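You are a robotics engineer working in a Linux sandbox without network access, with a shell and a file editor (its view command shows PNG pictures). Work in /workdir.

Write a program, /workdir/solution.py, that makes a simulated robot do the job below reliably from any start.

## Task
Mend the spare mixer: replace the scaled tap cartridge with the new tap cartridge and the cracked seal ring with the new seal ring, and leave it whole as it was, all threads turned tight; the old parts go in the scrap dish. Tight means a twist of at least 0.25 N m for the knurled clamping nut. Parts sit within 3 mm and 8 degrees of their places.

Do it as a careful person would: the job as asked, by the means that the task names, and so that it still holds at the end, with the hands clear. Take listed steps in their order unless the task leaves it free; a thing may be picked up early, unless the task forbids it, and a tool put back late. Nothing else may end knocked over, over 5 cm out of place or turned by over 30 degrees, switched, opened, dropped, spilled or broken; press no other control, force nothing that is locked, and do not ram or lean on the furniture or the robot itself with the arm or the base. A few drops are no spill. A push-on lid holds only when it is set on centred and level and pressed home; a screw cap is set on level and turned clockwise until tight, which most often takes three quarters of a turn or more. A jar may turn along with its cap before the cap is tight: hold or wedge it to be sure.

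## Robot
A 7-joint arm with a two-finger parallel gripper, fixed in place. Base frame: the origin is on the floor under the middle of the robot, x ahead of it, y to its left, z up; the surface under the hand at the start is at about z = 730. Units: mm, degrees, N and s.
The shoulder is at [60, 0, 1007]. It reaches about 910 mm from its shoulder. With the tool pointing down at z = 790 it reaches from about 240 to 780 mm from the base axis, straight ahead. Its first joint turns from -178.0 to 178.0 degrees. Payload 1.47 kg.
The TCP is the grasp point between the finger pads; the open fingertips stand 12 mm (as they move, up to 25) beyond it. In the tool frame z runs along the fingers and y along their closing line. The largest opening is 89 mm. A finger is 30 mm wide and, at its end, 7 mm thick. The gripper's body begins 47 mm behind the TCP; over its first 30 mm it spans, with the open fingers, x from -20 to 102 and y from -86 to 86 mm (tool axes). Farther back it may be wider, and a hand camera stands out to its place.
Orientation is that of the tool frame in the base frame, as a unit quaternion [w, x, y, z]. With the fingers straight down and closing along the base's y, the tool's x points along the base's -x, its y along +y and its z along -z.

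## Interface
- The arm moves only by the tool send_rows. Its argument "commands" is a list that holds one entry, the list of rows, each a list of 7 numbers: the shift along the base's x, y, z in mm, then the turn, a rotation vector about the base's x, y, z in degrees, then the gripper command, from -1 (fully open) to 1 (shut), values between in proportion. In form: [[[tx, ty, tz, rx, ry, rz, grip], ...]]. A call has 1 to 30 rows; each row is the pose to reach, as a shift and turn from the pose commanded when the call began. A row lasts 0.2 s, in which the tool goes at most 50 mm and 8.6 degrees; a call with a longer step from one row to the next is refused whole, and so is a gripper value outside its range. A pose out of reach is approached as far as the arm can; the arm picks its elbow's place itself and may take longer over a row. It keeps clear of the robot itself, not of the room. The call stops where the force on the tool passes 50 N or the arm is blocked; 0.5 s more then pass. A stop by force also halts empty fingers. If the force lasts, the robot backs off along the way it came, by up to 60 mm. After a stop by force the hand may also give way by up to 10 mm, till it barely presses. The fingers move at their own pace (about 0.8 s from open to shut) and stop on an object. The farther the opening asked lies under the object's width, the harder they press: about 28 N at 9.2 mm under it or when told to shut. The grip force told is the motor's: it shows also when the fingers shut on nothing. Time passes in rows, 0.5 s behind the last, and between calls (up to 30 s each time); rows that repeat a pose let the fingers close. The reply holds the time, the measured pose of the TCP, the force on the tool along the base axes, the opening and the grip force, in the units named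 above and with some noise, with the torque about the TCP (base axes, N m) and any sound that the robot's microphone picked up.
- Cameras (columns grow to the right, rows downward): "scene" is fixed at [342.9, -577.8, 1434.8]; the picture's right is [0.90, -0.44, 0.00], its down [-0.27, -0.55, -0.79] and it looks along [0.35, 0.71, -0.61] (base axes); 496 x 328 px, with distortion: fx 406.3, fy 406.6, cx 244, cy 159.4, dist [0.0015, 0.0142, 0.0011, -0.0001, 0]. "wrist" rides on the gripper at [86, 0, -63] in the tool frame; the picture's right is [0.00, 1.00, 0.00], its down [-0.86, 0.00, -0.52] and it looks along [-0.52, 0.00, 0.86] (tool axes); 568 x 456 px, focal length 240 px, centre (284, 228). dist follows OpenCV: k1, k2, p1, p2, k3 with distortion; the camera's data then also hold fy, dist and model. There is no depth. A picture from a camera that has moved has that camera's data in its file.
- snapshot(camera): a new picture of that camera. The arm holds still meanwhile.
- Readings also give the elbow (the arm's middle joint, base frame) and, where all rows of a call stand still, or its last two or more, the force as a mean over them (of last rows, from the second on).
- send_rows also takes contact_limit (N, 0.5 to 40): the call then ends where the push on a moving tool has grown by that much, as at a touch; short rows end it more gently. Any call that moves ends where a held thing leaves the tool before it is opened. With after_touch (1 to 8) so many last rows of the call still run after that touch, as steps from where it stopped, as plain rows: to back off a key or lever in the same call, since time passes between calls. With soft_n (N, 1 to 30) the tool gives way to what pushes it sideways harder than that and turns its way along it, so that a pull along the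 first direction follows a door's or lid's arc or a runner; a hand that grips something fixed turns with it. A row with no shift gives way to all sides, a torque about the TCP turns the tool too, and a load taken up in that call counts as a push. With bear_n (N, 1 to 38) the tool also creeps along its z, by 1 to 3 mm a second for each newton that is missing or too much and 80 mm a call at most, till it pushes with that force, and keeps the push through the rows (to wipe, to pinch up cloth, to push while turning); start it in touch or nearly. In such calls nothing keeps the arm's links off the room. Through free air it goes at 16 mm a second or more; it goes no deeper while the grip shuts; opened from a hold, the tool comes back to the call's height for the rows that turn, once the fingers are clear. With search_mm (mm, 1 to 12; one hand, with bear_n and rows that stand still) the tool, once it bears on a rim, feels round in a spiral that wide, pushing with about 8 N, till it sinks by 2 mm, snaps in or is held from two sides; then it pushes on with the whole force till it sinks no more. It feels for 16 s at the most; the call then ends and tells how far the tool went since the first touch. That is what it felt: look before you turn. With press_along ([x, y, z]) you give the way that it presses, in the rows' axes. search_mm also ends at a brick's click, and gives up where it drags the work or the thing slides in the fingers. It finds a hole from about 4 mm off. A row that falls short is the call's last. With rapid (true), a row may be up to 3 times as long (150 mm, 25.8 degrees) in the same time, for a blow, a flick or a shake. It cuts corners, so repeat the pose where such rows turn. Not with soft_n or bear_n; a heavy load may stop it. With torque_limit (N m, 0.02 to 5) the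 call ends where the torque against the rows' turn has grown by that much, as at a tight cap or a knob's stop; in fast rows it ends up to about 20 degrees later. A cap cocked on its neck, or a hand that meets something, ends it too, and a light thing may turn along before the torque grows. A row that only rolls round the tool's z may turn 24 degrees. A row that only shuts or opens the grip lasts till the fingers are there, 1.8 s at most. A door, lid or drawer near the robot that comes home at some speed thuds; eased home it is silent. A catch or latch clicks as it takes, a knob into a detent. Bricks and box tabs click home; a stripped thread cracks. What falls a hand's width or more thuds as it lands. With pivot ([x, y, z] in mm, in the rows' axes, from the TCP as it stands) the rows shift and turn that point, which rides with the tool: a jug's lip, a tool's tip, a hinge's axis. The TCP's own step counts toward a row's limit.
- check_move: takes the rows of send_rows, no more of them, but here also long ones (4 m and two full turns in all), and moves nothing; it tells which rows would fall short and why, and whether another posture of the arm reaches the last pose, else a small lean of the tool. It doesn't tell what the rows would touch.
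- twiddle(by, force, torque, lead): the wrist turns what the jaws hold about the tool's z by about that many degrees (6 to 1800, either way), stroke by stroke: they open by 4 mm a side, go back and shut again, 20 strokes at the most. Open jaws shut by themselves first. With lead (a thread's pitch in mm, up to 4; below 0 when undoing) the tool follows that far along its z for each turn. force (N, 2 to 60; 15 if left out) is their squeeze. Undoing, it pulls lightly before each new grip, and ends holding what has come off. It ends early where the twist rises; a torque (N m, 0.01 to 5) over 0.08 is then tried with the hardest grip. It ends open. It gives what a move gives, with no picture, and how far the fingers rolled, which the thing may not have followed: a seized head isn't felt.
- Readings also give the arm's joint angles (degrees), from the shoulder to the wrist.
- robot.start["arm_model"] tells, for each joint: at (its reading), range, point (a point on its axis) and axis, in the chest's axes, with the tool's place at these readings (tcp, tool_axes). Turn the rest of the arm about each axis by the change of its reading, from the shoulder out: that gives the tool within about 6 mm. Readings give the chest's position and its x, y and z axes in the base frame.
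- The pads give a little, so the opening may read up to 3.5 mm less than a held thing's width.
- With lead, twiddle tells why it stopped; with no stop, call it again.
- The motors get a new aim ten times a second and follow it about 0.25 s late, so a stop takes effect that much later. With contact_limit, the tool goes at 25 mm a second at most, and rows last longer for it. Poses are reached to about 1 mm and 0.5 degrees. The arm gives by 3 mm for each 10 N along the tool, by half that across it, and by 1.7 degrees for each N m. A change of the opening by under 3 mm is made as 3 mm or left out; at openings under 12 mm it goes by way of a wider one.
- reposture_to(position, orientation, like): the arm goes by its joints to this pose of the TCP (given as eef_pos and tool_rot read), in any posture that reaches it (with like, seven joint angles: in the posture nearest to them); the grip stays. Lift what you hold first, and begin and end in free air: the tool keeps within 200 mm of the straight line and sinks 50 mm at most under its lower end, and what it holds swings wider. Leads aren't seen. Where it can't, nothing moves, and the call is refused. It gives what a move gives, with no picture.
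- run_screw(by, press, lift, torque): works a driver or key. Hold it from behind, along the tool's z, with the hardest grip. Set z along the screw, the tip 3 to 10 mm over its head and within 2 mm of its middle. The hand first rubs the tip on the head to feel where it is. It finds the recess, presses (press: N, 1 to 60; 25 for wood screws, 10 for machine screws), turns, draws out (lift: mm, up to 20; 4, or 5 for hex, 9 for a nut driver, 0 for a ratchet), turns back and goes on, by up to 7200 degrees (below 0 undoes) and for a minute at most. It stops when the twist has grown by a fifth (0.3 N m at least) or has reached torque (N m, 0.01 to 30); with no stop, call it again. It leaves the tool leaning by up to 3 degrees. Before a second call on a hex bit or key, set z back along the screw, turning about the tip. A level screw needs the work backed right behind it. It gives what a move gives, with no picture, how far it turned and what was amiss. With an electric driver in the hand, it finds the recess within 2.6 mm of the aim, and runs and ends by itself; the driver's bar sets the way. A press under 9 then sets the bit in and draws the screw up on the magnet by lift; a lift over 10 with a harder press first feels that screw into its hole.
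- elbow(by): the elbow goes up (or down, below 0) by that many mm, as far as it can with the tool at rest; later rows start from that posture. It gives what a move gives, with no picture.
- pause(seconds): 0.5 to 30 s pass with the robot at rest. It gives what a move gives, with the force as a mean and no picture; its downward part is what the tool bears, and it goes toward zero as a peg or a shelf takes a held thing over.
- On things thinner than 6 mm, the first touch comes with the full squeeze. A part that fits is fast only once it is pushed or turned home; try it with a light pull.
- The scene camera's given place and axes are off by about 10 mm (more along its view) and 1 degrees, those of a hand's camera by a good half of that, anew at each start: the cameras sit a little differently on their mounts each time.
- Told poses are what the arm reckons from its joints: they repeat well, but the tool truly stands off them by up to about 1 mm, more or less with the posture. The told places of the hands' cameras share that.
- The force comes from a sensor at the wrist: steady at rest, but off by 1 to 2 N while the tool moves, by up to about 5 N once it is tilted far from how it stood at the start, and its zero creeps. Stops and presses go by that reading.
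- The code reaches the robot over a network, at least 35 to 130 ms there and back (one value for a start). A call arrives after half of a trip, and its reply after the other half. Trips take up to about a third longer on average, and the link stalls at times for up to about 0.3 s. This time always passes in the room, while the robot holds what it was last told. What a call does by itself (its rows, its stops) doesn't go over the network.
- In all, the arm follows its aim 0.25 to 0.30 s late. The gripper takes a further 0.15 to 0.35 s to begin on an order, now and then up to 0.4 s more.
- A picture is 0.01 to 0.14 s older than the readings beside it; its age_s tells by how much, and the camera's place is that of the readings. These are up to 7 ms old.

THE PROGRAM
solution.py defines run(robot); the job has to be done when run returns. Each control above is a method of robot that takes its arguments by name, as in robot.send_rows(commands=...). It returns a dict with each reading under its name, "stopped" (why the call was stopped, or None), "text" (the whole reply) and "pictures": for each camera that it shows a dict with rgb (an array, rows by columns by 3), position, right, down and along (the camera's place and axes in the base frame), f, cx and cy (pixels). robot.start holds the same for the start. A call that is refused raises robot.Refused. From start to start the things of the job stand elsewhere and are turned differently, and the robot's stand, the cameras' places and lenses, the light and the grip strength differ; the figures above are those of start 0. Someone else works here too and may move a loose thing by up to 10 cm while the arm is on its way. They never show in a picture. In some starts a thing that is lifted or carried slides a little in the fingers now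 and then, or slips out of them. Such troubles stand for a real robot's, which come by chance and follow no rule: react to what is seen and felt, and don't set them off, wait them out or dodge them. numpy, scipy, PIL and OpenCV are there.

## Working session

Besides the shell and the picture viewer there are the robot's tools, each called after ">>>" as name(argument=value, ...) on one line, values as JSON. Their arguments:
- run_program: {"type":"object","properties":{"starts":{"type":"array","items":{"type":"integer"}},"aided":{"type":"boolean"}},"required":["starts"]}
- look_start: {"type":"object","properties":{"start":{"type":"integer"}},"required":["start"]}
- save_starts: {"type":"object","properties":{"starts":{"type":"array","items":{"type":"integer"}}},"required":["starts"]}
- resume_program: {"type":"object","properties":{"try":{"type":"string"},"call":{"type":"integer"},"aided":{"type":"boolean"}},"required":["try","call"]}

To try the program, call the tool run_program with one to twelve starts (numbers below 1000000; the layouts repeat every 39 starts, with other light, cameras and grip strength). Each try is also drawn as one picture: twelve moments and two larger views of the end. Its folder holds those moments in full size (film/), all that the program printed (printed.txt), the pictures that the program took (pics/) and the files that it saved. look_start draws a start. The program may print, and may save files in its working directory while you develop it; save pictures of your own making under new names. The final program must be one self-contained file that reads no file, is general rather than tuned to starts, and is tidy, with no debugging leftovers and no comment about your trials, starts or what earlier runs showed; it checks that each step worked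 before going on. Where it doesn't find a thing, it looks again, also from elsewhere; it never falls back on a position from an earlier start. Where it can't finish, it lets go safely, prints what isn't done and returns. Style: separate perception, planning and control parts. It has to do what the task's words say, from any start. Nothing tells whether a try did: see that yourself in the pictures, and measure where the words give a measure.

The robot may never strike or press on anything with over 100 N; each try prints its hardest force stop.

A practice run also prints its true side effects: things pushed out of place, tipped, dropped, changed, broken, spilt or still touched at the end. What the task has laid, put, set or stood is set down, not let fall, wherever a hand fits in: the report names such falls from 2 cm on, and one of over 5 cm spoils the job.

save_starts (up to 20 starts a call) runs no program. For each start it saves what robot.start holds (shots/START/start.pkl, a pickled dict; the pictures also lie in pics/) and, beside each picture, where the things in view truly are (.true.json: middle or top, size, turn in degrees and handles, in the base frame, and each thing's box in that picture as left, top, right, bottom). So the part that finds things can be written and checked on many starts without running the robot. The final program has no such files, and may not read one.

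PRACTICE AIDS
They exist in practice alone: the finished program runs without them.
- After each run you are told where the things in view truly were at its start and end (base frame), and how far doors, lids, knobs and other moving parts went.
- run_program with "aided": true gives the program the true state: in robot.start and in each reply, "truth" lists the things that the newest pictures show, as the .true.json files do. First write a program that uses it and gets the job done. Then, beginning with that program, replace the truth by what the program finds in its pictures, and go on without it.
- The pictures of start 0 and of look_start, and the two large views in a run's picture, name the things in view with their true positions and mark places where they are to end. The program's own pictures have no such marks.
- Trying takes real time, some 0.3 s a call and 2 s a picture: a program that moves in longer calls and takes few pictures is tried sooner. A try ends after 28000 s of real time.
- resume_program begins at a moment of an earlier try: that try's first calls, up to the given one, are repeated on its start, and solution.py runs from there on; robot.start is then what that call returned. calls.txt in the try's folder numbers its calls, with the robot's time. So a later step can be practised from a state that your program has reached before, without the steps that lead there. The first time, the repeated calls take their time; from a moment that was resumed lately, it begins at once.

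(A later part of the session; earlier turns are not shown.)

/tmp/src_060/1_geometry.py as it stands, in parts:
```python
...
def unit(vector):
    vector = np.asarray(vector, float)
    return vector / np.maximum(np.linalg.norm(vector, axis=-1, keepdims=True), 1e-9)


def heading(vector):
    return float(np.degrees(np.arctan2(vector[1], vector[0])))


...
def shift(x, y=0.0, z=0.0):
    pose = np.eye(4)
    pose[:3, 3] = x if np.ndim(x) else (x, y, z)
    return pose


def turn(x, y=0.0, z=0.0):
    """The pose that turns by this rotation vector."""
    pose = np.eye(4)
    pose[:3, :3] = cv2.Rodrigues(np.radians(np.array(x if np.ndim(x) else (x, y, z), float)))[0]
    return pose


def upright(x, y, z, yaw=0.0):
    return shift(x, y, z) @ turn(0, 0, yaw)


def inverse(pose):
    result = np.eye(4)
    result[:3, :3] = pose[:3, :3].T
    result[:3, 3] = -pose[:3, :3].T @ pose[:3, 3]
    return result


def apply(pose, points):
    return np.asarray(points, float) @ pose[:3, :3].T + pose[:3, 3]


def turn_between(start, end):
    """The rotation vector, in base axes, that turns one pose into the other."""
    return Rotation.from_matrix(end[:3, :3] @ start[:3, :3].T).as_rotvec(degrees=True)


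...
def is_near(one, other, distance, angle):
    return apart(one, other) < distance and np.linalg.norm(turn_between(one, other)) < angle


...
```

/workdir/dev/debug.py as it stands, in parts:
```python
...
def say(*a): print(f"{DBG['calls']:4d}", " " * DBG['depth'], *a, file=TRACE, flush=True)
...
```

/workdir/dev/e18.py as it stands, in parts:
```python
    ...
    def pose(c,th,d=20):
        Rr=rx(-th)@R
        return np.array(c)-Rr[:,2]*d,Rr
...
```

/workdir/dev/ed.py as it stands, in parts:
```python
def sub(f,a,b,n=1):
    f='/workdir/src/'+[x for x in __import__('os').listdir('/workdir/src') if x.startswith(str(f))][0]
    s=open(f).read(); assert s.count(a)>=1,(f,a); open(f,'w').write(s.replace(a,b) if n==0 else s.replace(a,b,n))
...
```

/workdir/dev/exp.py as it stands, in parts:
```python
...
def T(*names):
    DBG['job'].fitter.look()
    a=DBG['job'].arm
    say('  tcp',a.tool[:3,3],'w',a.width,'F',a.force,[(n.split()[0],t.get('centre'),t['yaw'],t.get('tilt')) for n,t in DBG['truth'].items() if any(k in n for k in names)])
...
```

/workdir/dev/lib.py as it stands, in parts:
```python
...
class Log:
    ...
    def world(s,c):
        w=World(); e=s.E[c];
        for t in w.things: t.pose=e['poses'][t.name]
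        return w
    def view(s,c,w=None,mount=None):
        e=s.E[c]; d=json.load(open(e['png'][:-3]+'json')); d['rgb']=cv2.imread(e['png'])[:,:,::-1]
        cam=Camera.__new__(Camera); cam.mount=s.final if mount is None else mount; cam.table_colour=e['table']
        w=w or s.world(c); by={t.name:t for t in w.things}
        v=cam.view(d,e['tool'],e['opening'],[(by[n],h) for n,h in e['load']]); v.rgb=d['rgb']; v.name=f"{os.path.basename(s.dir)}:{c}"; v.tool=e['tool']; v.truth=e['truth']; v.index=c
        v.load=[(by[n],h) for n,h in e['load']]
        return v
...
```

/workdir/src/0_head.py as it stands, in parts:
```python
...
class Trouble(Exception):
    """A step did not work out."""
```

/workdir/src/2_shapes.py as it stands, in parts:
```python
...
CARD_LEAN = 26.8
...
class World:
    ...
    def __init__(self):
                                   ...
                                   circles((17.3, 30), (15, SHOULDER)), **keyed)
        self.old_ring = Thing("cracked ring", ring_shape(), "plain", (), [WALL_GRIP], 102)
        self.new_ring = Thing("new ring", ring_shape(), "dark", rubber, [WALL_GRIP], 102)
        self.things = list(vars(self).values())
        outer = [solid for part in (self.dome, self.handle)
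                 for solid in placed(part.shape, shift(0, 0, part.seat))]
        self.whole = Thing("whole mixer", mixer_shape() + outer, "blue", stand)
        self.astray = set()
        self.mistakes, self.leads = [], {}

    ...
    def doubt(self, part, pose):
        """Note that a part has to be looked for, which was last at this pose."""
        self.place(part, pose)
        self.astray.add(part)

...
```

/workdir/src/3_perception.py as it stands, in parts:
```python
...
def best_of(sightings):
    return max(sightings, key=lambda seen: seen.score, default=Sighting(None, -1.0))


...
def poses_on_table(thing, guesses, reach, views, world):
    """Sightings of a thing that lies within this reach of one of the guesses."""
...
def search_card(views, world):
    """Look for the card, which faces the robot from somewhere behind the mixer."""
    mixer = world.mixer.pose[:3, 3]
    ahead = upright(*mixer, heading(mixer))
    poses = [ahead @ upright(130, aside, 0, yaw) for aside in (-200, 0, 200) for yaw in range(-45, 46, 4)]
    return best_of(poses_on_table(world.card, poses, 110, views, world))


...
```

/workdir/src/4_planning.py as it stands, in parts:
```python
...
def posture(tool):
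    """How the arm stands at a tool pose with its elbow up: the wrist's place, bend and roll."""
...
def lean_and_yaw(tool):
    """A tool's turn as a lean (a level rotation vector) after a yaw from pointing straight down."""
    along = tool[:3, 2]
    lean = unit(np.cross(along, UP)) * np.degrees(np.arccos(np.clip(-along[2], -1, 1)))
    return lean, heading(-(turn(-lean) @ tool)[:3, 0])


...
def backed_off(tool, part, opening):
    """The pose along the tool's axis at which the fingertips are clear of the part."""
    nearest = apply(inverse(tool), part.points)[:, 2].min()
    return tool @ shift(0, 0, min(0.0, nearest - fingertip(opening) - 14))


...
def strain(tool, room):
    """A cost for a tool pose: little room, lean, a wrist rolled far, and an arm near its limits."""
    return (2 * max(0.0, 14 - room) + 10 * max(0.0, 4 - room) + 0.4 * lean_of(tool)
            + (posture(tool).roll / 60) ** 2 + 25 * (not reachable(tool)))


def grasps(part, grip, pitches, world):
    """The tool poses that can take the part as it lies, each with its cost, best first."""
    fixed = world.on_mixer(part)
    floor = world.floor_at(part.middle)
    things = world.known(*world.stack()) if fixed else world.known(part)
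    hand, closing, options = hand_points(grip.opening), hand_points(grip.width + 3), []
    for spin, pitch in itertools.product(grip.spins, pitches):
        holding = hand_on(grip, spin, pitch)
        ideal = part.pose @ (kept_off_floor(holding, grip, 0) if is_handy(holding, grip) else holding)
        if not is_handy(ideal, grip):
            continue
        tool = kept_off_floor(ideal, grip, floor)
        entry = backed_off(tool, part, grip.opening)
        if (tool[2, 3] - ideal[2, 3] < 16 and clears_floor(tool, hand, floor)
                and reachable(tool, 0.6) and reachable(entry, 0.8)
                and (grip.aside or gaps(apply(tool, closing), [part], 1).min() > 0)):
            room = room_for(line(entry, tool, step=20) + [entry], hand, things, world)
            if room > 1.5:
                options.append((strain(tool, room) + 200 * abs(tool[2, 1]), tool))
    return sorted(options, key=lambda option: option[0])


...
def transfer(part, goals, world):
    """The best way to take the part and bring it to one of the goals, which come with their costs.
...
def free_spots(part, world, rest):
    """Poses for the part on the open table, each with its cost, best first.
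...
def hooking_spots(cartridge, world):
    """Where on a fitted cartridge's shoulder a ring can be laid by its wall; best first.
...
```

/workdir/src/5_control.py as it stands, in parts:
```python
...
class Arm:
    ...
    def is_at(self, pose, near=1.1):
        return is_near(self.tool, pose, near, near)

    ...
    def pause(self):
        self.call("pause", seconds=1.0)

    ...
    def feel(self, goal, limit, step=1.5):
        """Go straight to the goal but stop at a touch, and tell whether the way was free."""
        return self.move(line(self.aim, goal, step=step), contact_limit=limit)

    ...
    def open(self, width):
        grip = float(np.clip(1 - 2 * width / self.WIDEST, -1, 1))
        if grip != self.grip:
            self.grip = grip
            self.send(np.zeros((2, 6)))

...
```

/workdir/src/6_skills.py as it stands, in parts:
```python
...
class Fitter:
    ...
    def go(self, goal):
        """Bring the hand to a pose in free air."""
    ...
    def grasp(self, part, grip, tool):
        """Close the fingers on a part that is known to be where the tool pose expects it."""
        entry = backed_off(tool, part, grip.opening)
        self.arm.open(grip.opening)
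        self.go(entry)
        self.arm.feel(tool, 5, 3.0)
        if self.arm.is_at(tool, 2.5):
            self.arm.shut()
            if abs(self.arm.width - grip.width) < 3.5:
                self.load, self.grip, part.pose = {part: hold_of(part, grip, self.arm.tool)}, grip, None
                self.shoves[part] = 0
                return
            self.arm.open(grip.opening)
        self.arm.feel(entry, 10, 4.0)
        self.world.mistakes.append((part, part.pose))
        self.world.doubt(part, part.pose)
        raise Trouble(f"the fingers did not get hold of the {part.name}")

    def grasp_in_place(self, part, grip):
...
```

```bash
cd /workdir; cat dev/debug.py | head -60; cat dev/exp.py; sed -n 300,420p src/3_perception.py | grep -n "def search_card" ; awk '/def search_card/,/^def [a-z_]*\(.*$/{print}' src/3_perception.py | head -5; grep -n "def " src/3_perception.py | sed -n 30,70p
```

```text
# ---------------- development overlay ----------------
import pickle, time, traceback
STRESS, SEED, CAP = 0, 0, 1000
np.set_printoptions(precision=1, suppress=True, linewidth=220)
NAMES = {"handle": "tap handle", "dome cover": "dome cover", "clamping nut": "knurled clamping nut", "cracked ring": "cracked seal ring",
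         "new ring": "new seal ring", "scaled cartridge": "scaled tap cartridge", "new cartridge": "new tap cartridge", "scrap dish": "scrap dish"}
DBG = dict(calls=0, truth={}, pics=0, depth=0, log=[], t0=time.process_time())
TRACE = open('trace.txt', 'w')
def say(*a): print(f"{DBG['calls']:4d}", " " * DBG['depth'], *a, file=TRACE, flush=True)
class Spy:
    def __init__(s, r):
        s.r, s.start, s.Refused = r, r.start, r.Refused
        s.see(r.start); s.rng = np.random.default_rng(int(np.asarray(r.start['pictures'].get('wrist', {'rgb': 0})['rgb']).sum()) + SEED)
    def see(s, reply):
        if reply.get('pictures'):
            DBG['truth'] = {t['name']: t for t in reply.get('truth') or []}
    def __getattr__(s, name):
        def call(**k):
            if DBG['calls'] > CAP: raise SystemExit
            load = 'job' in DBG and DBG['job'].fitter.load
            if (STRESS and name == 'send_rows' and load and not set(k) - {'commands'} and k['commands'][0][0][6] == 1
                    and np.linalg.norm(k['commands'][0][-1][:3]) > 10 and s.rng.random() < STRESS and DBG.get('drops', 0) < 5):
                DBG['drops'] = DBG.get('drops', 0) + 1
                rows = k['commands'][0]; rows = rows[:s.rng.integers(1, len(rows) + 1)]
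                w = s.r.send_rows(commands=[rows])['width']
                s.r.send_rows(commands=[[[0] * 6 + [1 - 2 * (w + 7) / 89]] * 3])
                reply = dict(s.r.send_rows(commands=[[[0] * 6 + [1]] * 2])); DBG['calls'] += 3
                reply['stopped'] = 'left the tool'; say('INDUCED DROP', [t.name for t in load], np.array(reply['eef_pos']), 'w', reply['width'])
                return reply
            reply = getattr(s.r, name)(**k); DBG['calls'] += 1; s.see(reply)
            if name != 'snapshot':
                ex = [l.split('; the commanded')[0].replace('the force on the tool changed by as much as was asked', 'touch') for l in reply['text'].split('\n') if l.split(':')[0] not in ('time_s', 'eef_pos', 'tool_rot', 'contact_force', 'wrist_torque', 'width', 'gripper_force', 'elbow', 'chest position', 'chest axes', 'joint angles', 'mean force', 'stops so far') and not l.startswith('joints allow')]
                if ex: say('  *', name, {a: b for a, b in k.items() if a != 'commands'}, np.array(reply['eef_pos']), 'F', np.array(reply['contact_force']), 'w', reply['width'], 'j %.0f %.0f %.0f' % tuple(reply['joint angles'][i] for i in (0, 2, 6)), ' | '.join(ex)[:200])
            return reply
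        return call
def truth_of(thing):
    for n, t in DBG['truth'].items():
        if n == NAMES.get(thing.name) or (thing.name == 'clamping nut' and 'nut' in n): return t
def versus(thing, pose):
    if pose is None: return 'none'
    mid = apply(pose, thing.centre); s = f"{mid} yaw {heading(pose[:3, 0]):.0f} tilt {tilt_of(pose):.0f}"
    t = truth_of(thing)
    if t:
        c = np.array(t.get('centre', t.get('top'))); e = mid - c
        if thing.name == 'scrap dish': e[2] = 0
        s += f" | err {e} truth yaw {t['yaw']:.0f} tilt {t.get('tilt')}" + (' BADEST' if np.linalg.norm(e) > 3 else '')
    return s
def trace(cls, name, after=None, before=None):
    old = getattr(cls, name)
    def new(self, *a, **k):
        if before is not False: say(name, *[x.name for x in a if isinstance(x, Thing)])
        DBG['depth'] += 1
        try: r = old(self, *a, **k)
        except Trouble as e:
            if not getattr(e, 'told', 0): say('TROUBLE', type(e).__name__, e, 'at', getattr(self, 'arm', self).tool[:3, 3], 'w', getattr(self, 'arm', self).width); e.told = 1
            raise
        finally: DBG['depth'] -= 1
        if after: after(self, r, *a)
# exp.py RUN CALL script.py : solution.py = program + overlay + beliefs of that moment + script (def exp(job, fitter, arm, world))
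import sys,os,pickle,glob,numpy as np
run,call,script=sys.argv[1],int(sys.argv[2]),sys.argv[3]
L=pickle.load(open(f'/workdir/runs/{run}/log.pkl','rb')); e=[x for x in L if x['call']<=call][-1]; nxt=[x for x in L if x['call']>=call][0]
os.system('/workdir/dev/build.sh')
t=lambda a: None if a is None else np.round(a,5).tolist()
state=dict(mount=t(L[-1]['mount']),table=t(e['table']),poses={n:t(p) for n,p in nxt['poses'].items()})
open('/workdir/solution.py','a').write(f'''
STATE={state!r}
{open(script).read()}
def T(*names):
    DBG['job'].fitter.look()
    a=DBG['job'].arm
    say('  tcp',a.tool[:3,3],'w',a.width,'F',a.force,[(n.split()[0],t.get('centre'),t['yaw'],t.get('tilt')) for n,t in DBG['truth'].items() if any(k in n for k in names)])
def _run(robot):
    robot.start=dict(robot.start); robot.start['pictures']=robot.snapshot(camera='wrist')['pictures']
    job=Job(robot); f=job.fitter; f.camera.mount=np.array(STATE['mount']); f.camera.table_colour=np.float32(STATE['table']); f.first_picture=None
    for t in job.world.things:
        p=STATE['poses'][t.name]
        if p is not None: t.pose=np.array(p); t.last_place=t.middle
    job.arm.grip=1.0 if robot.start['gripper_force']>10 else 1-2*job.arm.width/89
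    exp(job,f,job.arm,job.world)
''')
def search_card(views, world):
290:def likeliest(thing, guesses, shifts, views, others, blur=1.2, odds=lambda pose: 1.0):
300:def fitted(thing, guesses, spread, views, others, axes=np.eye(4)):
307:def best_of(sightings):
311:def wholeness(thing, pose, views, others):
323:def plainness(thing, pose, views, world):
332:def poses_on_table(thing, guesses, reach, views, world):
348:def patches(points, weights, size):
359:def in_sight(thing, pose, views, others):
365:def search_table(thing, views, world, near=None, anyhow=True):
375:    def is_off(points):
388:def sighting_near(thing, pose, views, world):
394:def leans(tilts):
399:def propped_sighting(part, place, views, world):
417:def locate(thing, views, world, least=SURE):
427:def showing_through(part, pose, views, things):
439:def pose_on_mixer(part, yaw, views, world):
452:def held_pose(part, tool, hold, view, others):
462:def search_card(views, world):
470:def rib_contrast(pose, views, others):
483:def keyed_pose(cartridge, views, others):
485:    def merit(pose):
493:def ring_is_seated(mixer, views):
507:def evenness(ring, pose, views, others, shifts):
521:def ring_on(cartridge, ring, perches, expected, views, others):
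```

```bash
cd /workdir; sed -n 300,470p src/3_perception.py; cat > tmp/e1.py <<'EOF'
CAP=30
def exp(job,f,arm,world):
    part=world.new_ring
    grip,tool=transfer(part,hooking_spots(world.new_cartridge,world),world) or transfer(part,free_spots(part,world,part.standing),world)
    say('tool',tool[:3,3],lean_and_yaw(tool),posture(tool))
    entry=backed_off(tool,part,grip.opening)
    arm.open(grip.opening); f.go(entry); say('entry',entry[:3,3],arm.tool[:3,3],arm.force)
    T('ring')
    r=arm.feel(tool,5,3.0); say(r,arm.tool[:3,3],turn_between(arm.tool,tool),arm.force,arm.text)
    arm.pause(); say(arm.tool[:3,3],arm.force,arm.text)
    T('ring')
    arm.robot.snapshot(camera='scene')
EOF
python3 dev/exp.py 071_start123 202 tmp/e1.py
```

```text
def fitted(thing, guesses, spread, views, others, axes=np.eye(4)):
    """The sightings that come of fitting each guess; the spread counts along the given axes."""
    poses = [fit(thing.shape, guess, views, spread, others, shift(apply(guess, thing.centre) - axes[:3, 3]) @ axes)[0]
             for guess in guesses]
    return [Sighting(pose, likeness(thing, pose, views, others)[0]) for pose in poses]


def best_of(sightings):
    return max(sightings, key=lambda seen: seen.score, default=Sighting(None, -1.0))


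def wholeness(thing, pose, views, others):
    """How well both of a thing's main solids show: some straight edge may pass for one of them."""
    product = 1.0
    for index in (0, 1):
        rest, scores = thing.shape[:index] + thing.shape[index + 1:], [np.full(10, 0.15)]
        for view in views:
            points, normals = view.outline([thing.shape[index]], pose, [(rest, pose), *others])
            scores.append(view.agreement(view.project(apply(pose, points)), normals, 0.5))
        product *= max(0.0, np.concatenate(scores).mean())
    return np.sqrt(product)


def plainness(thing, pose, views, world):
    """The likeness of a loose thing, on a scale that is the same for all things."""
    others = world.around(thing)
    score = likeness(thing, pose, views, others)[0]
    if thing is world.handle:
        score = min(score, wholeness(thing, pose, views, others))
    return score * FAINTNESS.get(thing.colour, 1.0)


def poses_on_table(thing, guesses, reach, views, world):
    """Sightings of a thing that lies within this reach of one of the guesses."""
    size = min((view.pixel_size(guess[:3, 3]) for view in views for guess in guesses), default=1.0)
    others = world.around(thing)
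    guesses = likeliest(thing, guesses, grid(reach, max(1.5 * size, reach / 20)), views, others,
                        odds=lambda pose: np.sqrt(in_sight(thing, pose, views, others)) if thing.grips else 1.0)
    if thing.round:
        guesses += likeliest(thing, guesses, grid(14 * size, 0.7 * size), views, others, 0.5)
    elif thing.grips:
        guesses = [likeliest(thing, [turned_about(guess, guess[:3, 3], (0, 0, yaw)) for yaw in range(-9, 10, 3)],
                             grid(6 * size, size), views, others)[0] for guess in guesses]
    return [Sighting(pose, plainness(thing, pose, views, world))
            for pose, _ in fitted(thing, guesses, ON_TABLE, views, others)
            if thing is world.card or world.has_room(thing, pose)]


def patches(points, weights, size):
    """The middles of the heaviest clusters among points on the table."""
    cell = 5.0
    edges = np.arange(-1200, 1201, cell)
    counts = np.histogram2d(points[:, 0], points[:, 1], (edges, edges), weights=weights)[0]
    density = cv2.GaussianBlur(counts, (0, 0), 0.6 * size / cell)
    peaks = np.argwhere((density == cv2.dilate(density, np.ones((5, 5), np.uint8))) & (density > 0.001))
    peaks = peaks[np.argsort(-density[tuple(peaks.T)])][:8]
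    return [np.r_[edges[peak] + cell / 2, TABLE] for peak in peaks]


def in_sight(thing, pose, views, others):
    """The largest share of a thing at this pose that a picture has in full sight."""
    points = apply(pose, thing.skin[::3])
    return max(np.mean(view.shows(points) & ~hidden_by([*view.hand, *others], points, view.eye)) for view in views)


def search_table(thing, views, world, near=None, anyhow=True):
    """The best sighting of a thing wherever the pictures show its colour.

    It most likely stands upright, and is near the given point.
    """
    others, size = world.around(thing), min(thing.radius, 55)
    views = [view.without(others) for view in views]
    spots = np.vstack([view.spots(thing.colour, TABLE + min(thing.centre[2], 25), others) for view in views])
    spots = spots[world.within_area(spots) > 10]

    def is_off(points):
        return 0 * points[..., 0] if near is None else ramp(np.linalg.norm((points - near)[..., :2], axis=-1), 130, 300)
    places = [(*place[:2], TABLE if thing is world.dish else world.floor_at(place))
              for place in patches(spots, 1 - 0.9 * is_off(spots), size)]
    sightings = []
    for rest in (thing.standing, *(thing.tumbled if anyhow else ())):
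        poses = [upright(*place, yaw) @ rest for place in places for yaw in thing.yaws(rest)]
        for pose, score in poses_on_table(thing, poses, size, views, world):
            odds = ramp(in_sight(thing, pose, views, others), 0.2, 0.6) * (1 - 0.35 * is_off(pose[:3, 3]))
            sightings.append(Sighting(pose, score * odds * (1.0 if rest is thing.standing else 0.9)))
    return best_of(sightings)


def sighting_near(thing, pose, views, world):
    """The best sighting of a thing that lies about like this."""
    guesses = [turned_about(pose, apply(pose, thing.centre), (0, 0, yaw)) for yaw in thing.yaws(pose) if abs(yaw) <= 40]
    return best_of(poses_on_table(thing, guesses, 8, views, world))


def leans(tilts):
    """Level rotation vectors: none, and each of the tilts in all directions."""
    return [0 * UP] + [tilt * level(way) for tilt in tilts for way in range(0, 360, 30)]


def propped_sighting(part, place, views, world):
    """The best sighting of a part that is about at this place, but lies on another thing or leans on it."""
    things, others = world.known(part), world.around(part)
    if not part.grips or gaps(place[None], things, 100)[0] > part.radius + 15:
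        return best_of([])
    views, aside, guesses = [view.without(others) for view in views], np.arange(-9, 9.1, 1.5), []
    for rest in (part.standing, *part.tumbled):
        centred = shift(-apply(rest, part.centre) * (1, 1, 0)) @ rest
        flat = [upright(*place[:2], TABLE, yaw) @ centred for yaw in part.yaws(rest)]
        guess = likeliest(part, flat, lattice(2 * aside, 2 * aside, (0, 4, 8, 12)), views, others, 2.0)[0]
        tilted = [turned_about(guess, apply(guess, part.centre), lean) for lean in leans((6, 12, 19, 26, 34))]
        grounded = [shift(0, 0, TABLE - apply(pose, part.skin)[:, 2].min()) @ pose for pose in tilted]
        guesses += likeliest(part, grounded, lattice(aside, aside, range(0, 9, 2)), views, others)[:3]
    return best_of(Sighting(pose, plainness(part, pose, views, world))
                   for pose, _ in fitted(part, guesses, ANYHOW, views, others)
                   if world.has_room(part, pose) and gaps(apply(pose, part.skin), things, 6).min() < 6)


def locate(thing, views, world, least=SURE):
    """Sightings of a loose thing, best first: where it is thought to be, and elsewhere with at least this score."""
    near = far = best_of([])
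    if thing.pose is not None and not world.on_mixer(thing):
        near = sighting_near(thing, thing.pose, views, world)
    if near.score < PLAIN:
        far = search_table(thing, views, world, thing.last_place, near.score < 0.3 or tilt_of(near.pose) > 30)
    return [far] * int(far.score >= max(least, near.score + 0.08)) + [near] * int(near.score >= min(least, LIKELY))


def showing_through(part, pose, views, things):
    """How well the pictures show those edges of the things that the part would hide at this pose."""
    scores = [np.zeros(20)]
    for view, thing in itertools.product(views, things):
        others = [(other.shape, other.pose) for other in things if other is not thing]
        points, normals = view.outline(thing.shape, thing.pose, others)
        points = apply(thing.pose, points)
        behind = hidden_by([(part.shape, pose)], points, view.eye)
        scores.append(view.agreement(view.project(points[behind]), normals[behind], 0.5))
    return max(0.0, float(np.concatenate(scores).mean()))


def pose_on_mixer(part, yaw, views, world):
    """The best sighting of a part that rests somehow on top of the mixer, turned by about this yaw."""
    middle = world.seat(part)[:3, 3] + part.centre[2] * UP
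    guesses = [shift(middle) @ turn(lean) @ upright(0, 0, -part.centre[2], yaw + more)
               for lean in leans((12, 24, 36, 48)) for more in ((0,) if part.round else (-20, 0, 20))]
    aside = np.arange(-9, 9.1, 1.5)
    shifts = lattice(aside, aside, np.arange(0, max(168 - part.seat, 25), 1.5))
    stack = [thing for thing in world.stack() if thing is not part]
    others = world.around(part)
    sightings = fitted(part, likeliest(part, guesses, shifts, views, others), ANYHOW, views, others)
    return best_of(Sighting(pose, score - 0.5 * showing_through(part, pose, views, stack)) for pose, score in sightings)


def held_pose(part, tool, hold, view, others):
    """A sighting of a held part: as it was taken, unless it has plainly slid in the fingers."""
    guesses = [tool @ turned_about(hold, (0, 0, 15), (0, tilt, 0)) for tilt in range(-30, 31, 5)]
    shifts = lattice(spread_over(-5, 5, 0.8), (0,), spread_over(-8, 13, 0.8)) @ tool[:3, :3].T
    slid = best_of(fitted(part, likeliest(part, guesses, shifts, [view], others), IN_HAND, [view], others, tool))
    kept = likeness(part, tool @ hold, [view], others, grid(0.7, 0.7) @ view.camera[:3, :3].T).max()
    unlikely = 0.01 * max(0.0, np.linalg.norm(turn_between(tool @ hold, slid.pose)) - 15)
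    return slid if slid.score - unlikely > max(SURE, kept + 0.12) else Sighting(tool @ hold, kept)


def search_card(views, world):
    """Look for the card, which faces the robot from somewhere behind the mixer."""
    mixer = world.mixer.pose[:3, 3]
    ahead = upright(*mixer, heading(mixer))
    poses = [ahead @ upright(130, aside, 0, yaw) for aside in (-200, 0, 200) for yaw in range(-45, 46, 4)]
    return best_of(poses_on_table(world.card, poses, 110, views, world))


def rib_contrast(pose, views, others):
```

>>> resume_program(try="071_start123", call=202, aided=true)

```text
start 123: the program ran to its end; ended at 506 s after 8 calls; force stops 0; side effects: none; picture: runs/072_start123/film.png
truly, at the start (base frame, mm): new tap cartridge middle [357.0, -355.0, 764.0], turned 110.0 degrees; new seal ring middle [433.0, -589.0, 734.0], turned 129.0 degrees; dome cover middle [440.0, -500.0, 854.0], turned -135.0 degrees; tap handle middle [412.0, -528.0, 889.0], turned -135.0 degrees; scrap dish top [251.0, -622.0, 734.0], turned -107.0 degrees
truly, at the end (base frame, mm): new tap cartridge middle [439.0, -500.0, 856.0], turned -138.0 degrees; new seal ring middle [433.0, -589.0, 734.0], turned 129.0 degrees; knurled clamping nut middle [439.0, -251.0, 742.0], turned -9.0 degrees; dome cover middle [290.0, -451.0, 750.0], turned -150.0 degrees; tap handle middle [546.0, -375.0, 743.0], turned -33.0 degrees; scaled tap cartridge middle [237.0, -635.0, 768.0], turned 74.0 degrees; cracked seal ring middle [237.0, -634.0, 738.0], turned 76.0 degrees; scrap dish top [251.0, -622.0, 734.0], turned -107.0 degrees; tap leaflet middle [536.0, -709.0, 863.0], turned -135.0 degrees; scrap dish middle [251.0, -622.0, 744.0], turned -107.0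 degrees
```

```bash
cd /workdir; cut -c1-400 runs/072_start123/trace.txt | head -50; ls runs/072_start123/pics | tail -4; python3 - <<'EOF'
exec(open('/workdir/dev/lib.py').read())
L=Log('071_start123'); w=L.world(202); c=w.card; print(c.pose[:3,3],heading(c.pose[:3,0]), apply(c.pose,(0,0,0)), apply(c.pose@turn(0,CARD_LEAN,0),(0.35,0,148.5)))
for k,e in L.E.items():
    for n,t in e['truth'].items():
        if 'leaflet' in n: print(k,t); break
    else: continue
    break
EOF
```

```text
   1  transfer None 0.1s
   1  transfer w 5.6 lean 18 roll -88 0.3s
   1  tool [ 447.1 -604.3  758.4] (array([-12.8,  12.6,   0. ]), -134.62069989453386) Posture(wrist=array([ 445.2, -498.1,  994. ]), stretch=629.7733540892019, bend=np.float64(62.344370991418465), roll=-88.34374694238703)
   3  entry [ 452.9 -598.5  783.5] [ 452.7 -598.8  783.2] [0.4 0.8 0. ]
   4    tcp [ 452.7 -598.8  783.2] w 21.7 F [0.4 0.8 0. ] [('new', [433.0, -589.0, 734.0], 129.0, 0), ('cracked', [237.0, -634.0, 738.0], 76.0, 0)]
   5  True [ 448.5 -604.6  761.4] [-0.2 -0.  -0.1] [0.9 2.4 3.6] time_s: 504.2
eef_pos: [448.5, -604.6, 761.4]
tool_rot: [0.059, 0.911, 0.382, -0.144]
contact_force: [0.9, 2.4, 3.6]
wrist_torque: [-0.09, -0.03, 0.05]
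width: 21.7
gripper_force: 0.1
joint angles: [-57.5, 67.0, 11.9, 48.9, -31.8, 65.5, -84.8]
elbow: [225.1, -238.9, 1073.9]
joints allow a turn about the tool's z of: [280.0, -90.0]
chest position: [-0.1, 0.1, 1007.1]
chest axes: [[1.0, 0.0, 0.0], [0.0, 1.0, -0.0001], [0.0, 0.0001, 1.0]]
   6  [ 448.5 -604.6  761.4] [0.8 2.2 3.5] time_s: 505.8
eef_pos: [448.5, -604.6, 761.4]
tool_rot: [0.059, 0.911, 0.382, -0.144]
contact_force: [0.8, 2.2, 3.5]
mean force: [0.82, 2.35, 3.55]
wrist_torque: [-0.08, -0.03, 0.04]
width: 21.7
gripper_force: 0.1
joint angles: [-57.5, 66.9, 11.9, 49.0, -31.8, 65.4, -84.8]
elbow: [225.1, -238.9, 1073.9]
chest position: [-0.1, 0.1, 1007.1]
chest axes: [[1.0, 0.0, 0.0], [0.0, 1.0, -0.0001], [0.0, 0.0001, 1.0]]
   7    tcp [ 448.5 -604.6  761.4] w 21.7 F [0.8 2.2 3.5] [('new', [433.0, -589.0, 734.0], 129.0, 0)]
   8  cpu 1 s, mem 118 MB
249_wrist.json
249_wrist.png
250_scene.json
250_scene.png
[ 471.41 -647.86  730.  ] -43.77072261026303 [ 471.41 -647.86  730.  ] [ 519.99 -694.4   862.39]
8 {'name': 'tap leaflet', 'centre': [536.0, -709.0, 863.0], 'size': [420.0, 193.0, 265.0], 'yaw': -135.0, 'tilt': 0, 'foot_top_z': [730.0, 995.0]}
```

```bash
cd /workdir; cat > tmp/card.py <<'EOF'
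exec(open('/workdir/dev/lib.py').read())
from multiprocessing import Pool
def one(run):
    L=Log(run); t=None
    for k,e in L.E.items():
        t=t or e['truth'].get('tap leaflet')
    ks=sorted(L.E); k=[k for k in ks if k>16][0]; w=L.world(k); c=w.card
    if t is None or c.pose is None: return run,None
    true=upright(t['centre'][0],t['centre'][1],730,t['yaw']+90)@shift(-t['size'][1]/2,0,0)
    def err(p): 
        e=inverse(true)@p; return np.r_[e[:2,3],heading(e[:3,0])]
    views=[L.view(x,w) for x in ks if x<=15]
    t0=time.time()
    a=search_card(views,w)
    b=best_of(poses_on_table(c,[c.pose@upright(x,0,0,y) for x in (-10,0,10) for y in (-1.5,0,1.5)],8,views,w))
    return run,err(c.pose),err(a.pose),round(a.score,2),err(b.pose),round(b.score,2),len(views),round(time.time()-t0,1)
runs=[os.path.basename(d) for r in ('065','070','071') for d in sorted(glob.glob(f'/workdir/runs/{r}_*'))]
with Pool(8) as p:
    for r in p.map(one,runs): print(*r)
EOF
nproc; OMP_NUM_THREADS=1 python3 tmp/card.py
```

```text
2
065_start100 [ 7.32 -0.73 -0.  ] [ 2.52 -2.44  0.92] 0.35 [ 4.81 -0.78 -0.17] 0.39 7 20.2
065_start101 [ 4.38  0.41 -0.53] [ 1.96 -0.47  0.06] 0.38 [ 1.54 -0.36  0.01] 0.38 7 15.3
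065_start102 [ 4.27 -0.4   0.48] [-1.53 -0.33  0.58] 0.36 [-1.26 -0.12  0.41] 0.36 6 20.0
065_start103 [ 5.36  0.68 -0.09] [ 4.27 -0.18  0.27] 0.38 [3.35 0.07 0.2 ] 0.37 6 15.5
065_start104 [ 2.37 -0.15  0.56] [ 2.17 -1.33  0.01] 0.37 [ 2.19 -1.2   0.01] 0.37 7 15.2
065_start86 [ 3.64 -1.44  0.13] [ 2.57 -1.92  0.23] 0.35 [ 2.56 -1.96  0.23] 0.35 7 19.6
065_start88 [ 7.25 -1.95  0.35] [ 3.91 -1.89  0.22] 0.4 [ 4.   -1.83  0.18] 0.4 7 19.9
065_start95 [ 5.46 -0.05 -0.39] [ 1.4  -2.43  0.72] 0.33 [ 1.56 -2.41  0.69] 0.34 7 18.4
065_start96 [ 6.41 -0.1   0.35] [4.43 0.18 0.16] 0.41 [ 3.34 -1.1   0.65] 0.39 7 16.5
065_start97 [ 5.48  1.62 -0.46] [1.73 0.14 0.43] 0.32 [ 0.25  1.73 -0.26] 0.32 7 21.2
065_start98 [ 5.02 -0.46  0.42] [ 1.24 -1.84  0.89] 0.37 [ 1.55 -2.13  1.09] 0.38 7 22.1
065_start99 [ 6.48 -1.39  0.52] [-0.1   1.12 -1.12] 0.36 [ 2.62 -2.37  0.95] 0.37 7 17.4
070_start105 [ 4.64  0.65 -0.16] [ 0.64 -0.59  1.11] 0.28 [ 3.05  1.89 -0.79] 0.33 7 19.1
070_start106 [ 5.71  2.46 -0.41] [ 1.87  3.01 -0.95] 0.36 [ 0.    1.73 -0.25] 0.36 7 18.4
070_start107 [ 7.28 -0.11  0.31] [ 2.26  1.45 -1.07] 0.37 [ 1.46 -1.11  0.16] 0.39 7 13.7
070_start108 [ 7.47 -2.21  0.59] [ 0.09 -3.94  2.52] 0.29 [ 0.91 -1.11  0.49] 0.35 7 17.7
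070_start109 [ 5.68  2.91 -0.72] [-2.56  4.36 -1.36] 0.35 [-0.2   2.68 -0.53] 0.36 7 16.5
070_start110 [ 5.93 -0.89  0.61] [-5.28  0.67  0.6 ] 0.46 [ 3.31 -0.91  0.44] 0.47 7 15.7
070_start111 [6.34 2.87 0.08] [3.53 3.09 0.13] 0.41 [ 3.84  3.19 -0.04] 0.42 7 20.6
070_start112 [ 4.7   0.16 -0.21] [-2.01  2.21 -1.82] 0.37 [-6.22  0.81 -0.06] 0.41 7 14.6
070_start113 [7.49 0.48 0.32] [ 3.46 -2.32  1.27] 0.37 [-3.76  2.77  0.25] 0.39 6 17.1
070_start114 [ 4.98 -0.08  0.01] [ 0.11  1.62 -0.45] 0.31 [-0.74  0.77  0.07] 0.35 6 18.1
071_start115 [-7.37  1.19  0.06] [-1.9   2.46 -1.61] 0.38 [ 3.22 -0.8   0.15] 0.44 7 15.2
071_start116 [5.71 2.11 0.02] [3.99 0.97 0.11] 0.42 [3.69 0.71 0.21] 0.42 7 17.6
071_start117 [ 6.76  1.28 -0.09] [ 4.23 -1.02  0.6 ] 0.42 [ 4.17 -1.15  0.62] 0.42 7 20.6
071_start118 [5.57 1.47 0.34] [3.25 0.57 0.93] 0.41 [3.55 0.84 0.78] 0.42 7 15.2
071_start119 [ 5.45 -0.08 -0.03] [ 0.76  0.11 -0.08] 0.43 [-5.27  1.5   0.01] 0.45 6 13.4
071_start120 [ 4.19  1.75 -0.15] [3.49 0.81 0.01] 0.47 [3.25 0.65 0.13] 0.47 7 17.8
071_start121 [ 5.43  1.69 -0.51] [-0.08  1.29 -0.25] 0.37 [-0.07  1.16 -0.26] 0.37 7 17.4
071_start122 [ 6.83 -1.22  0.14] [ 0.46 -3.07  1.79] 0.38 [ 4.44 -0.78 -0.13] 0.46 7 15.7
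071_start123 [ 7.6  -2.44  1.23] [ 0.86 -1.89 -0.13] 0.33 [ 2.05 -4.73  1.1 ] 0.34 7 17.1
071_start124 [ 5.92 -1.69  0.55] [-2.53 -0.38 -0.18] 0.33 [-0.67 -1.02  0.48] 0.35 7 14.4
071_start125 [ 4.08 -1.76  0.53] [ 2.42 -1.98  0.46] 0.41 [ 1.47 -2.33  0.9 ] 0.38 7 10.0
071_start126 [ 7.   -0.26  0.  ] [-4.34 -1.15 -0.38] 0.36 [ 0.32  1.93 -1.7 ] 0.35 7 4.1
```

```bash
cd /workdir; cat dev/ed.py; cat src/7_job.py
```

```text
def sub(f,a,b,n=1):
    f='/workdir/src/'+[x for x in __import__('os').listdir('/workdir/src') if x.startswith(str(f))][0]
    s=open(f).read(); assert s.count(a)>=1,(f,a); open(f,'w').write(s.replace(a,b) if n==0 else s.replace(a,b,n))
def between(f,a,b,new):
    f='/workdir/src/'+[x for x in __import__('os').listdir('/workdir/src') if x.startswith(str(f))][0]
    s=open(f).read(); i=s.index(a); j=len(s) if b is None else s.index(b,i); open(f,'w').write(s[:i]+new+s[j:])


# =====================================================================================
# The job
# =====================================================================================

STROKE = 135.0
THREAD_TURN = 600.0
SNUG, TIGHT = 0.3, 0.45

Step = namedtuple("Step", "words advance needed", defaults=(True,))


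class Job:
    """The steps of the repair.

    Each call of a step does what comes next, going by how things stand, and tells whether the step
    is done.  So a step can be taken up again from wherever it was broken off.
    """

    def __init__(self, robot):
        self.fitter = Fitter(robot)
        self.arm, self.world = self.fitter.arm, self.fitter.world
        self.nut_threaded = True

    def steps(self):
        """The steps in their order; the later ones can't do without those that are needed."""
        world = self.world
        return [Step("find the things", self.find_things),
                Step("take the handle off", lambda: self.take_off(world.handle)),
                Step("take the dome cover off", lambda: self.take_off(world.dome)),
                Step("undo the clamping nut", lambda: self.take_off(world.nut)),
                Step("take the scaled cartridge and the cracked ring out", self.take_out_old_parts),
                Step("put the old parts in the scrap dish", self.scrap_old_parts, False),
                Step("fit the new cartridge", lambda: self.insert(world.new_cartridge)),
                Step("fit the new ring", self.fit_ring),
                Step("screw the clamping nut tight", self.fit_nut),
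                Step("press the dome cover on", lambda: self.press_on(world.dome)),
                Step("press the handle on", lambda: self.press_on(world.handle)),
                Step("see that the old parts are in the scrap dish", self.check_dish, False),
                Step("see that the mixer is whole", self.check_mixer, False)]

    def find_things(self):
        views = self.fitter.survey()
        for thing in (self.world.dish, self.world.new_cartridge, self.world.new_ring):
            self.fitter.find(thing, views)
        return True

    # ----- stripping -----

    def lift_off(self, part):
        self.fitter.grasp_in_place(part, STEM_GRIP if part.grips[0] is BODY_GRIP else part.grips[0])
        if part is self.world.nut and self.nut_threaded:
            self.unscrew()
        self.arm.lift(12, 2.0)
        self.fitter.lift_clear()

    def take_off(self, part):
        self.fitter.retrieve(part)
        if self.world.on_mixer(part):
            self.lift_off(part)
        if self.fitter.load:
            self.fitter.park()
        return True

    def unscrew(self):
        """Turn the nut stroke by stroke until it follows a light pull."""
        for _ in range(10):
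            self.fitter.regrip(STROKE)
            self.arm.spin(2 * STROKE, THREAD_PITCH * 2 * STROKE / 360, 15.0)
            held_at = self.arm.aim
            if self.arm.feel(shift(0, 0, 5) @ held_at, 4, 0.7):
                self.nut_threaded = False
                return
            self.arm.move(line(self.arm.aim, held_at))
        raise Lost("the clamping nut does not come off")

    def hook(self, ring, cartridge):
        """Lift a ring from its seat and hook it over the cartridge's shoulder."""
        ring.pose = self.world.seat(ring)
        self.fitter.grasp_in_place(ring, ROUND_GRIP._replace(spins=(90, 270)))
        self.arm.lift(cartridge.pose[2, 3] + SHOULDER + 2 - self.world.seat(ring)[2, 3], 3.0)
        self.arm.move(line(self.arm.aim, shift(7.7 * self.world.mixer.pose[:3, 1]) @ self.arm.aim, step=2.0))
        self.arm.feel(shift(0, 0, -5) @ self.arm.aim, 2, 0.5)
        self.fitter.release()

    def take_out_old_parts(self):
        """Only what is inside keeps a ring round in the fingers, so it leaves the mixer on its cartridge."""
        world, fitter = self.world, self.fitter
        ring, cartridge = world.old_ring, world.old_cartridge
        fitter.retrieve(cartridge)
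        fitter.retrieve(ring)
        if len(fitter.load) == 2:
            rider = inverse(fitter.load[cartridge]) @ fitter.load[ring]
            if not fitter.put(lambda: unhooking_spots(cartridge, rider, world)):
                fitter.park()
        elif not world.on_mixer(ring):
            return self.take_off(cartridge)
        elif not world.on_mixer(cartridge):
            self.insert(cartridge)
        elif world.is_seated(ring):
            self.hook(ring, cartridge)
        elif (ring_height(ring, cartridge) or 0) < SHOULDER - 3:
            fitter.lead_down(ring, cartridge)
        else:
            fitter.grasp_in_place(cartridge, STEM_GRIP)
            fitter.load[ring], ring.pose = inverse(self.arm.tool) @ ring.pose, None
            fitter.lift_clear()
        return False

    def scrap_old_parts(self):
        """An empty ring goes in first, since the hand needs the most room for it."""
        world, fitter = self.world, self.fitter
        ring, cartridge = world.old_ring, world.old_cartridge
        fitter.retrieve(cartridge)
        fitter.retrieve(ring)
        height = ring_height(ring, cartridge)
        if height is not None and height > 15:
            fitter.lead_down(ring, cartridge)
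        elif not world.in_dish(ring):
            if height is not None or not self.scrap(ring):
                self.shift_aside(cartridge if height is not None or world.in_dish(cartridge) else ring)
        elif not world.in_dish(cartridge):
            if not self.scrap(cartridge):
                self.shift_aside(cartridge)
        else:
            return True
        return False

    def scrap(self, part):
        """Bring a loose part to the dish, where it may lie as it does now; tell whether there is a way."""
        world, fitter = self.world, self.fitter
        for rest in part.rests:
            if fitter.load or fitter.take(part, dish_spots(part, world, rest)):
                if fitter.put(lambda: dish_spots(part, world, rest)):
                    return True
        return False

    # ----- putting together -----

    def shift_aside(self, part):
        """Bring a loose part to the open table, as near to upright as one move can; or else make way for that."""
        world, fitter = self.world, self.fitter

        def taken(thing):
            return any(fitter.take(thing, free_spots(thing, world, rest)) for rest in thing.rests)
        if fitter.load or taken(part) or any(map(taken, hindrances(part, world))):
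            fitter.park()
        elif not any(map(fitter.shove, (part, *hindrances(part, world)))):
            world.doubt(part, part.pose)
            raise Trouble(f"the hand can't get at the {part.name}")

    def fetch(self, part, goals, identify=None):
        """Take a part so that it can go on the mixer, by way of the open table if need be."""
        fitter = self.fitter
        fitter.retrieve(part)
        if self.world.on_mixer(part):
            self.lift_off(part)
        if fitter.load:
            return
        for _ in range(7):
            if tilt_of(part.pose) < 30:
                if identify:
                    identify(part)
                if fitter.take(part, goals, identify):
                    return
            self.shift_aside(part)
        raise Trouble(f"the {part.name} can't be taken as it should")

    def insert(self, cartridge):
        world, fitter = self.world, self.fitter
        fitter.retrieve(cartridge)
        if world.is_seated(cartridge):
            world.note_seated(cartridge)
            return True
        goals = [(0.0, world.seat(cartridge))]
        self.fetch(cartridge, goals, fitter.find_rib if cartridge is world.new_cartridge else None)
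        tool = fitter.set_on(goals, 14, 8, 4)
        if self.arm.tool[2, 3] > tool[2, 3] + 2.5:
            fitter.key_in(tool)
        home = self.arm.tool[2, 3] <= tool[2, 3] + 2.5
        fitter.release()
        if home:
            world.note_seated(cartridge)
        return home

    def fit_ring(self):
        world, fitter = self.world, self.fitter
        ring, cartridge = world.new_ring, world.new_cartridge
        fitter.retrieve(ring)
        if world.is_seated(ring):
            return True
        if ring_height(ring, cartridge) is None:
            goals = hooking_spots(cartridge, world)
            self.fetch(ring, goals)
            fitter.set_on(goals, 4.5, 3, 2)
            fitter.release(13)
        else:
            fitter.lead_down(ring, cartridge)
        return False

    def fit_nut(self):
        world, fitter, nut = self.world, self.fitter, self.world.nut
        start = world.seat(nut) @ shift(0, 0, 4)
        self.fetch(nut, turned_round(start))
        fitter.set_on(turned_round(start), 2.5, 6, 3)
        fitter.release()
        world.place(nut, start)
        fitter.grasp_in_place(nut, NUT_GRIP)
        self.nut_threaded = True
        turned = self.tighten()
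        fitter.release()
        world.note_seated(nut)
        if turned < THREAD_TURN:
            raise Trouble("the clamping nut does not get tight as it should")
        return True

    def tighten(self):
        """Turn the nut stroke by stroke; give how far it went till it was tight, or 0 if it never was."""
        arm, turned = self.arm, 0.0
        for _ in range(10):
            self.fitter.regrip(-STROKE)
            free = arm.spin(-2 * STROKE, -THREAD_PITCH * 2 * STROKE / 360, 9.0, torque_limit=SNUG)
            turned += arm.roll + STROKE
            if not free:
                self.fitter.regrip(arm.roll - 40 if arm.roll > 60 else arm.roll)
                if not arm.spin(-20, 0, 1.5, torque_limit=TIGHT) and "torque" in arm.stopped:
                    return turned
        return 0.0

    def press_on(self, part):
        world, fitter, arm = self.world, self.fitter, self.arm
        goals = [(0.0, world.seat(part))]
        self.fetch(part, goals)
        fitter.set_on(goals, 3.5, 5, 3)
        for force in (28, 38):
            arm.sounds.clear()
            arm.feel(shift(0, 0, -force * 0.95) @ arm.aim, force, force / 30)
            arm.lift(0.8 * max(0.0, arm.force[2] - 8), 3.0)
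            if arm.sounds[-1:] == ["snap"]:
                fitter.release()
                if arm.sounds[-1] != "snap":
                    raise Trouble(f"the {part.name} does not stay on")
                world.note_seated(part)
                return True
        fitter.lift_clear()
        fitter.park()
        raise Trouble(f"the {part.name} does not snap on")

    # ----- checking -----

    def check_dish(self):
        world, fitter = self.world, self.fitter
        if not fitter.load:
            views = fitter.look_round(world.dish.middle, 200, (-60, 60))
            fitter.find(world.dish, views)
            for part in (world.old_cartridge, world.old_ring):
                if part not in world.astray and not fitter.sighted(part, views):
                    world.doubt(part, part.pose)
        return self.scrap_old_parts()

    def check_mixer(self):
        """The handle can only be at its place when all that is under it is down."""
        world, seat = self.world, self.world.seat(self.world.handle)
        views = self.fitter.look_round_mixer((-60, 60))
        pose, score = fitted(world.handle, [seat], ON_AXIS, views, world.around(world.handle))[0]
        if score < SURE or not is_near(pose, seat, 3, 8):
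            raise Trouble("the handle does not sit as it should")
        return True

    # ----- troubles -----

    def persist(self, step):
        """Carry a step through, picking up after its troubles; give the last one if it can't be done."""
        troubles = []
        for _ in range(16):
            try:
                if step.advance():
                    return None
            except Trouble as trouble:
                troubles.append(trouble)
                if isinstance(trouble, Lost):
                    self.fitter.let_go()
                if len(troubles) > 6:
                    break
        return troubles[-1] if troubles else Trouble("it does not come right")

    def stand_back(self):
        """Put down what is held and get the hand clear of everything."""
        fitter = self.fitter
        with contextlib.suppress(Trouble):
            if fitter.load:
                fitter.lift_clear()
                fitter.park()
        if fitter.load:
            fitter.let_go()
        with contextlib.suppress(Trouble):
            fitter.go(low_lookout(self.arm.aim, fitter.hand(), self.world.known()))


def run(robot):
    job = Job(robot)
    steps, undone = job.steps(), []
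    for index, step in enumerate(steps):
        trouble = job.persist(step)
        if trouble:
            job.stand_back()
            undone.append(f"{step.words} ({trouble})")
            if step.needed:
                undone += [later.words for later in steps[index + 1:]]
                break
    print("Not done: " + "; ".join(undone) if undone else "The mixer is mended.")
```

```bash
cd /workdir; cp -r src /tmp/src_071; python3 - <<'EOF'
exec(open('dev/ed.py').read())
sub(6,'''        self.arm.feel(tool, 5, 3.0)
        if self.arm.is_at(tool, 2.5):
''','''        self.arm.feel(tool, 5, 3.0)
        if grip.aside and not self.arm.is_at(tool, 1.5):
            # The finger's upper corner has met the rim, so the ring lies more towards the lower one.
            beside = shift(-3.5 * unit(tool[:3, 2] * (1, 1, 0)))
            part.pose, tool, entry = beside @ part.pose, beside @ tool, beside @ entry
            self.arm.feel(entry, 10, 4.0)
            self.arm.feel(tool, 5, 3.0)
        if self.arm.is_at(tool, 2.5):
''')
sub(6,'''        self.world.mistakes.append((part, part.pose))
        self.world.doubt(part, part.pose)
        raise Trouble(f"the fingers''','''        self.world.mistakes.append((part, part.pose))
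        self.world.misses.append(tool)
        self.world.doubt(part, part.pose)
        raise Trouble(f"the fingers''')
sub(2,"self.mistakes, self.leads = [], {}","self.mistakes, self.misses, self.leads = [], [], {}")
sub(4,'''            if room > 1.5:
                options.append((strain(tool, room) + 200 * abs(tool[2, 1]), tool))''','''            if room > 1.5:
                misses = sum(is_near(tool, miss, 12, 20) for miss in world.misses)
                options.append((strain(tool, room) + 200 * abs(tool[2, 1]) + 30 * misses, tool))''')
EOF
grep -E "TROUBLE|INDUCED" runs/071_start116/trace.txt runs/071_start118/trace.txt | sed -E 's/ +/ /g' | cut -c1-170 | head -30
```

```text
runs/071_start116/trace.txt: 26 INDUCED DROP ['handle'] [589.7 120.8 924.6] w 0.0
runs/071_start116/trace.txt: 26 TROUBLE Lost the part slipped out of the fingers at [589.7 120.8 924.6] w 0.0
runs/071_start116/trace.txt: 87 INDUCED DROP ['clamping nut'] [664.7 108.6 889.2] w 46.5
runs/071_start116/trace.txt: 87 TROUBLE Lost the part slipped out of the fingers at [664.7 108.6 889.2] w 46.5
runs/071_start116/trace.txt: 263 TROUBLE Trouble the hand can't get at the handle at [665.1 108. 899.1] w 71.7
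runs/071_start116/trace.txt: 271 TROUBLE Trouble the hand can't get at the handle at [603.3 80.1 925. ] w 71.7
runs/071_start116/trace.txt: 280 TROUBLE Trouble the hand can't get at the handle at [603.3 79.7 924.8] w 71.7
runs/071_start116/trace.txt: 289 TROUBLE Trouble the hand can't get at the handle at [603.6 80.3 924.7] w 71.7
runs/071_start116/trace.txt: 298 TROUBLE Trouble the hand can't get at the handle at [603.4 79.9 925.1] w 71.7
runs/071_start116/trace.txt: 307 TROUBLE Trouble the hand can't get at the handle at [603.2 80.1 924.7] w 71.7
runs/071_start116/trace.txt: 316 TROUBLE Trouble the hand can't get at the handle at [603.7 80.2 924.6] w 71.7
runs/071_start118/trace.txt: 46 INDUCED DROP ['dome cover'] [589.4 183.1 804.2] w 0.0
runs/071_start118/trace.txt: 46 TROUBLE Lost the part slipped out of the fingers at [589.4 183.1 804.2] w 0.0
runs/071_start118/trace.txt: 164 TROUBLE Trouble the fingers did not get hold of the cracked ring at [479.1 193.2 783.2] w 21.5
runs/071_start118/trace.txt: 232 INDUCED DROP ['new ring'] [511.8 77.1 861.5] w 0.0
runs/071_start118/trace.txt: 232 TROUBLE Lost the part slipped out of the fingers at [511.8 77.1 861.5] w 0.0
runs/071_start118/trace.txt: 244 TROUBLE Trouble the hand can't get at the new ring at [574.7 12.2 929.5] w 22.0
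runs/071_start118/trace.txt: 254 TROUBLE Trouble the hand can't get at the new ring at [574.5 12.1 928.9] w 22.0
runs/071_start118/trace.txt: 264 TROUBLE Trouble the hand can't get at the new ring at [574.7 11.8 929.4] w 22.0
runs/071_start118/trace.txt: 274 TROUBLE Trouble the hand can't get at the new ring at [575. 12. 929.7] w 22.0
runs/071_start118/trace.txt: 284 TROUBLE Trouble the hand can't get at the new ring at [573.9 12. 929.5] w 22.0
runs/071_start118/trace.txt: 294 TROUBLE Trouble the hand can't get at the new ring at [574.4 11.6 929.4] w 22.0
```

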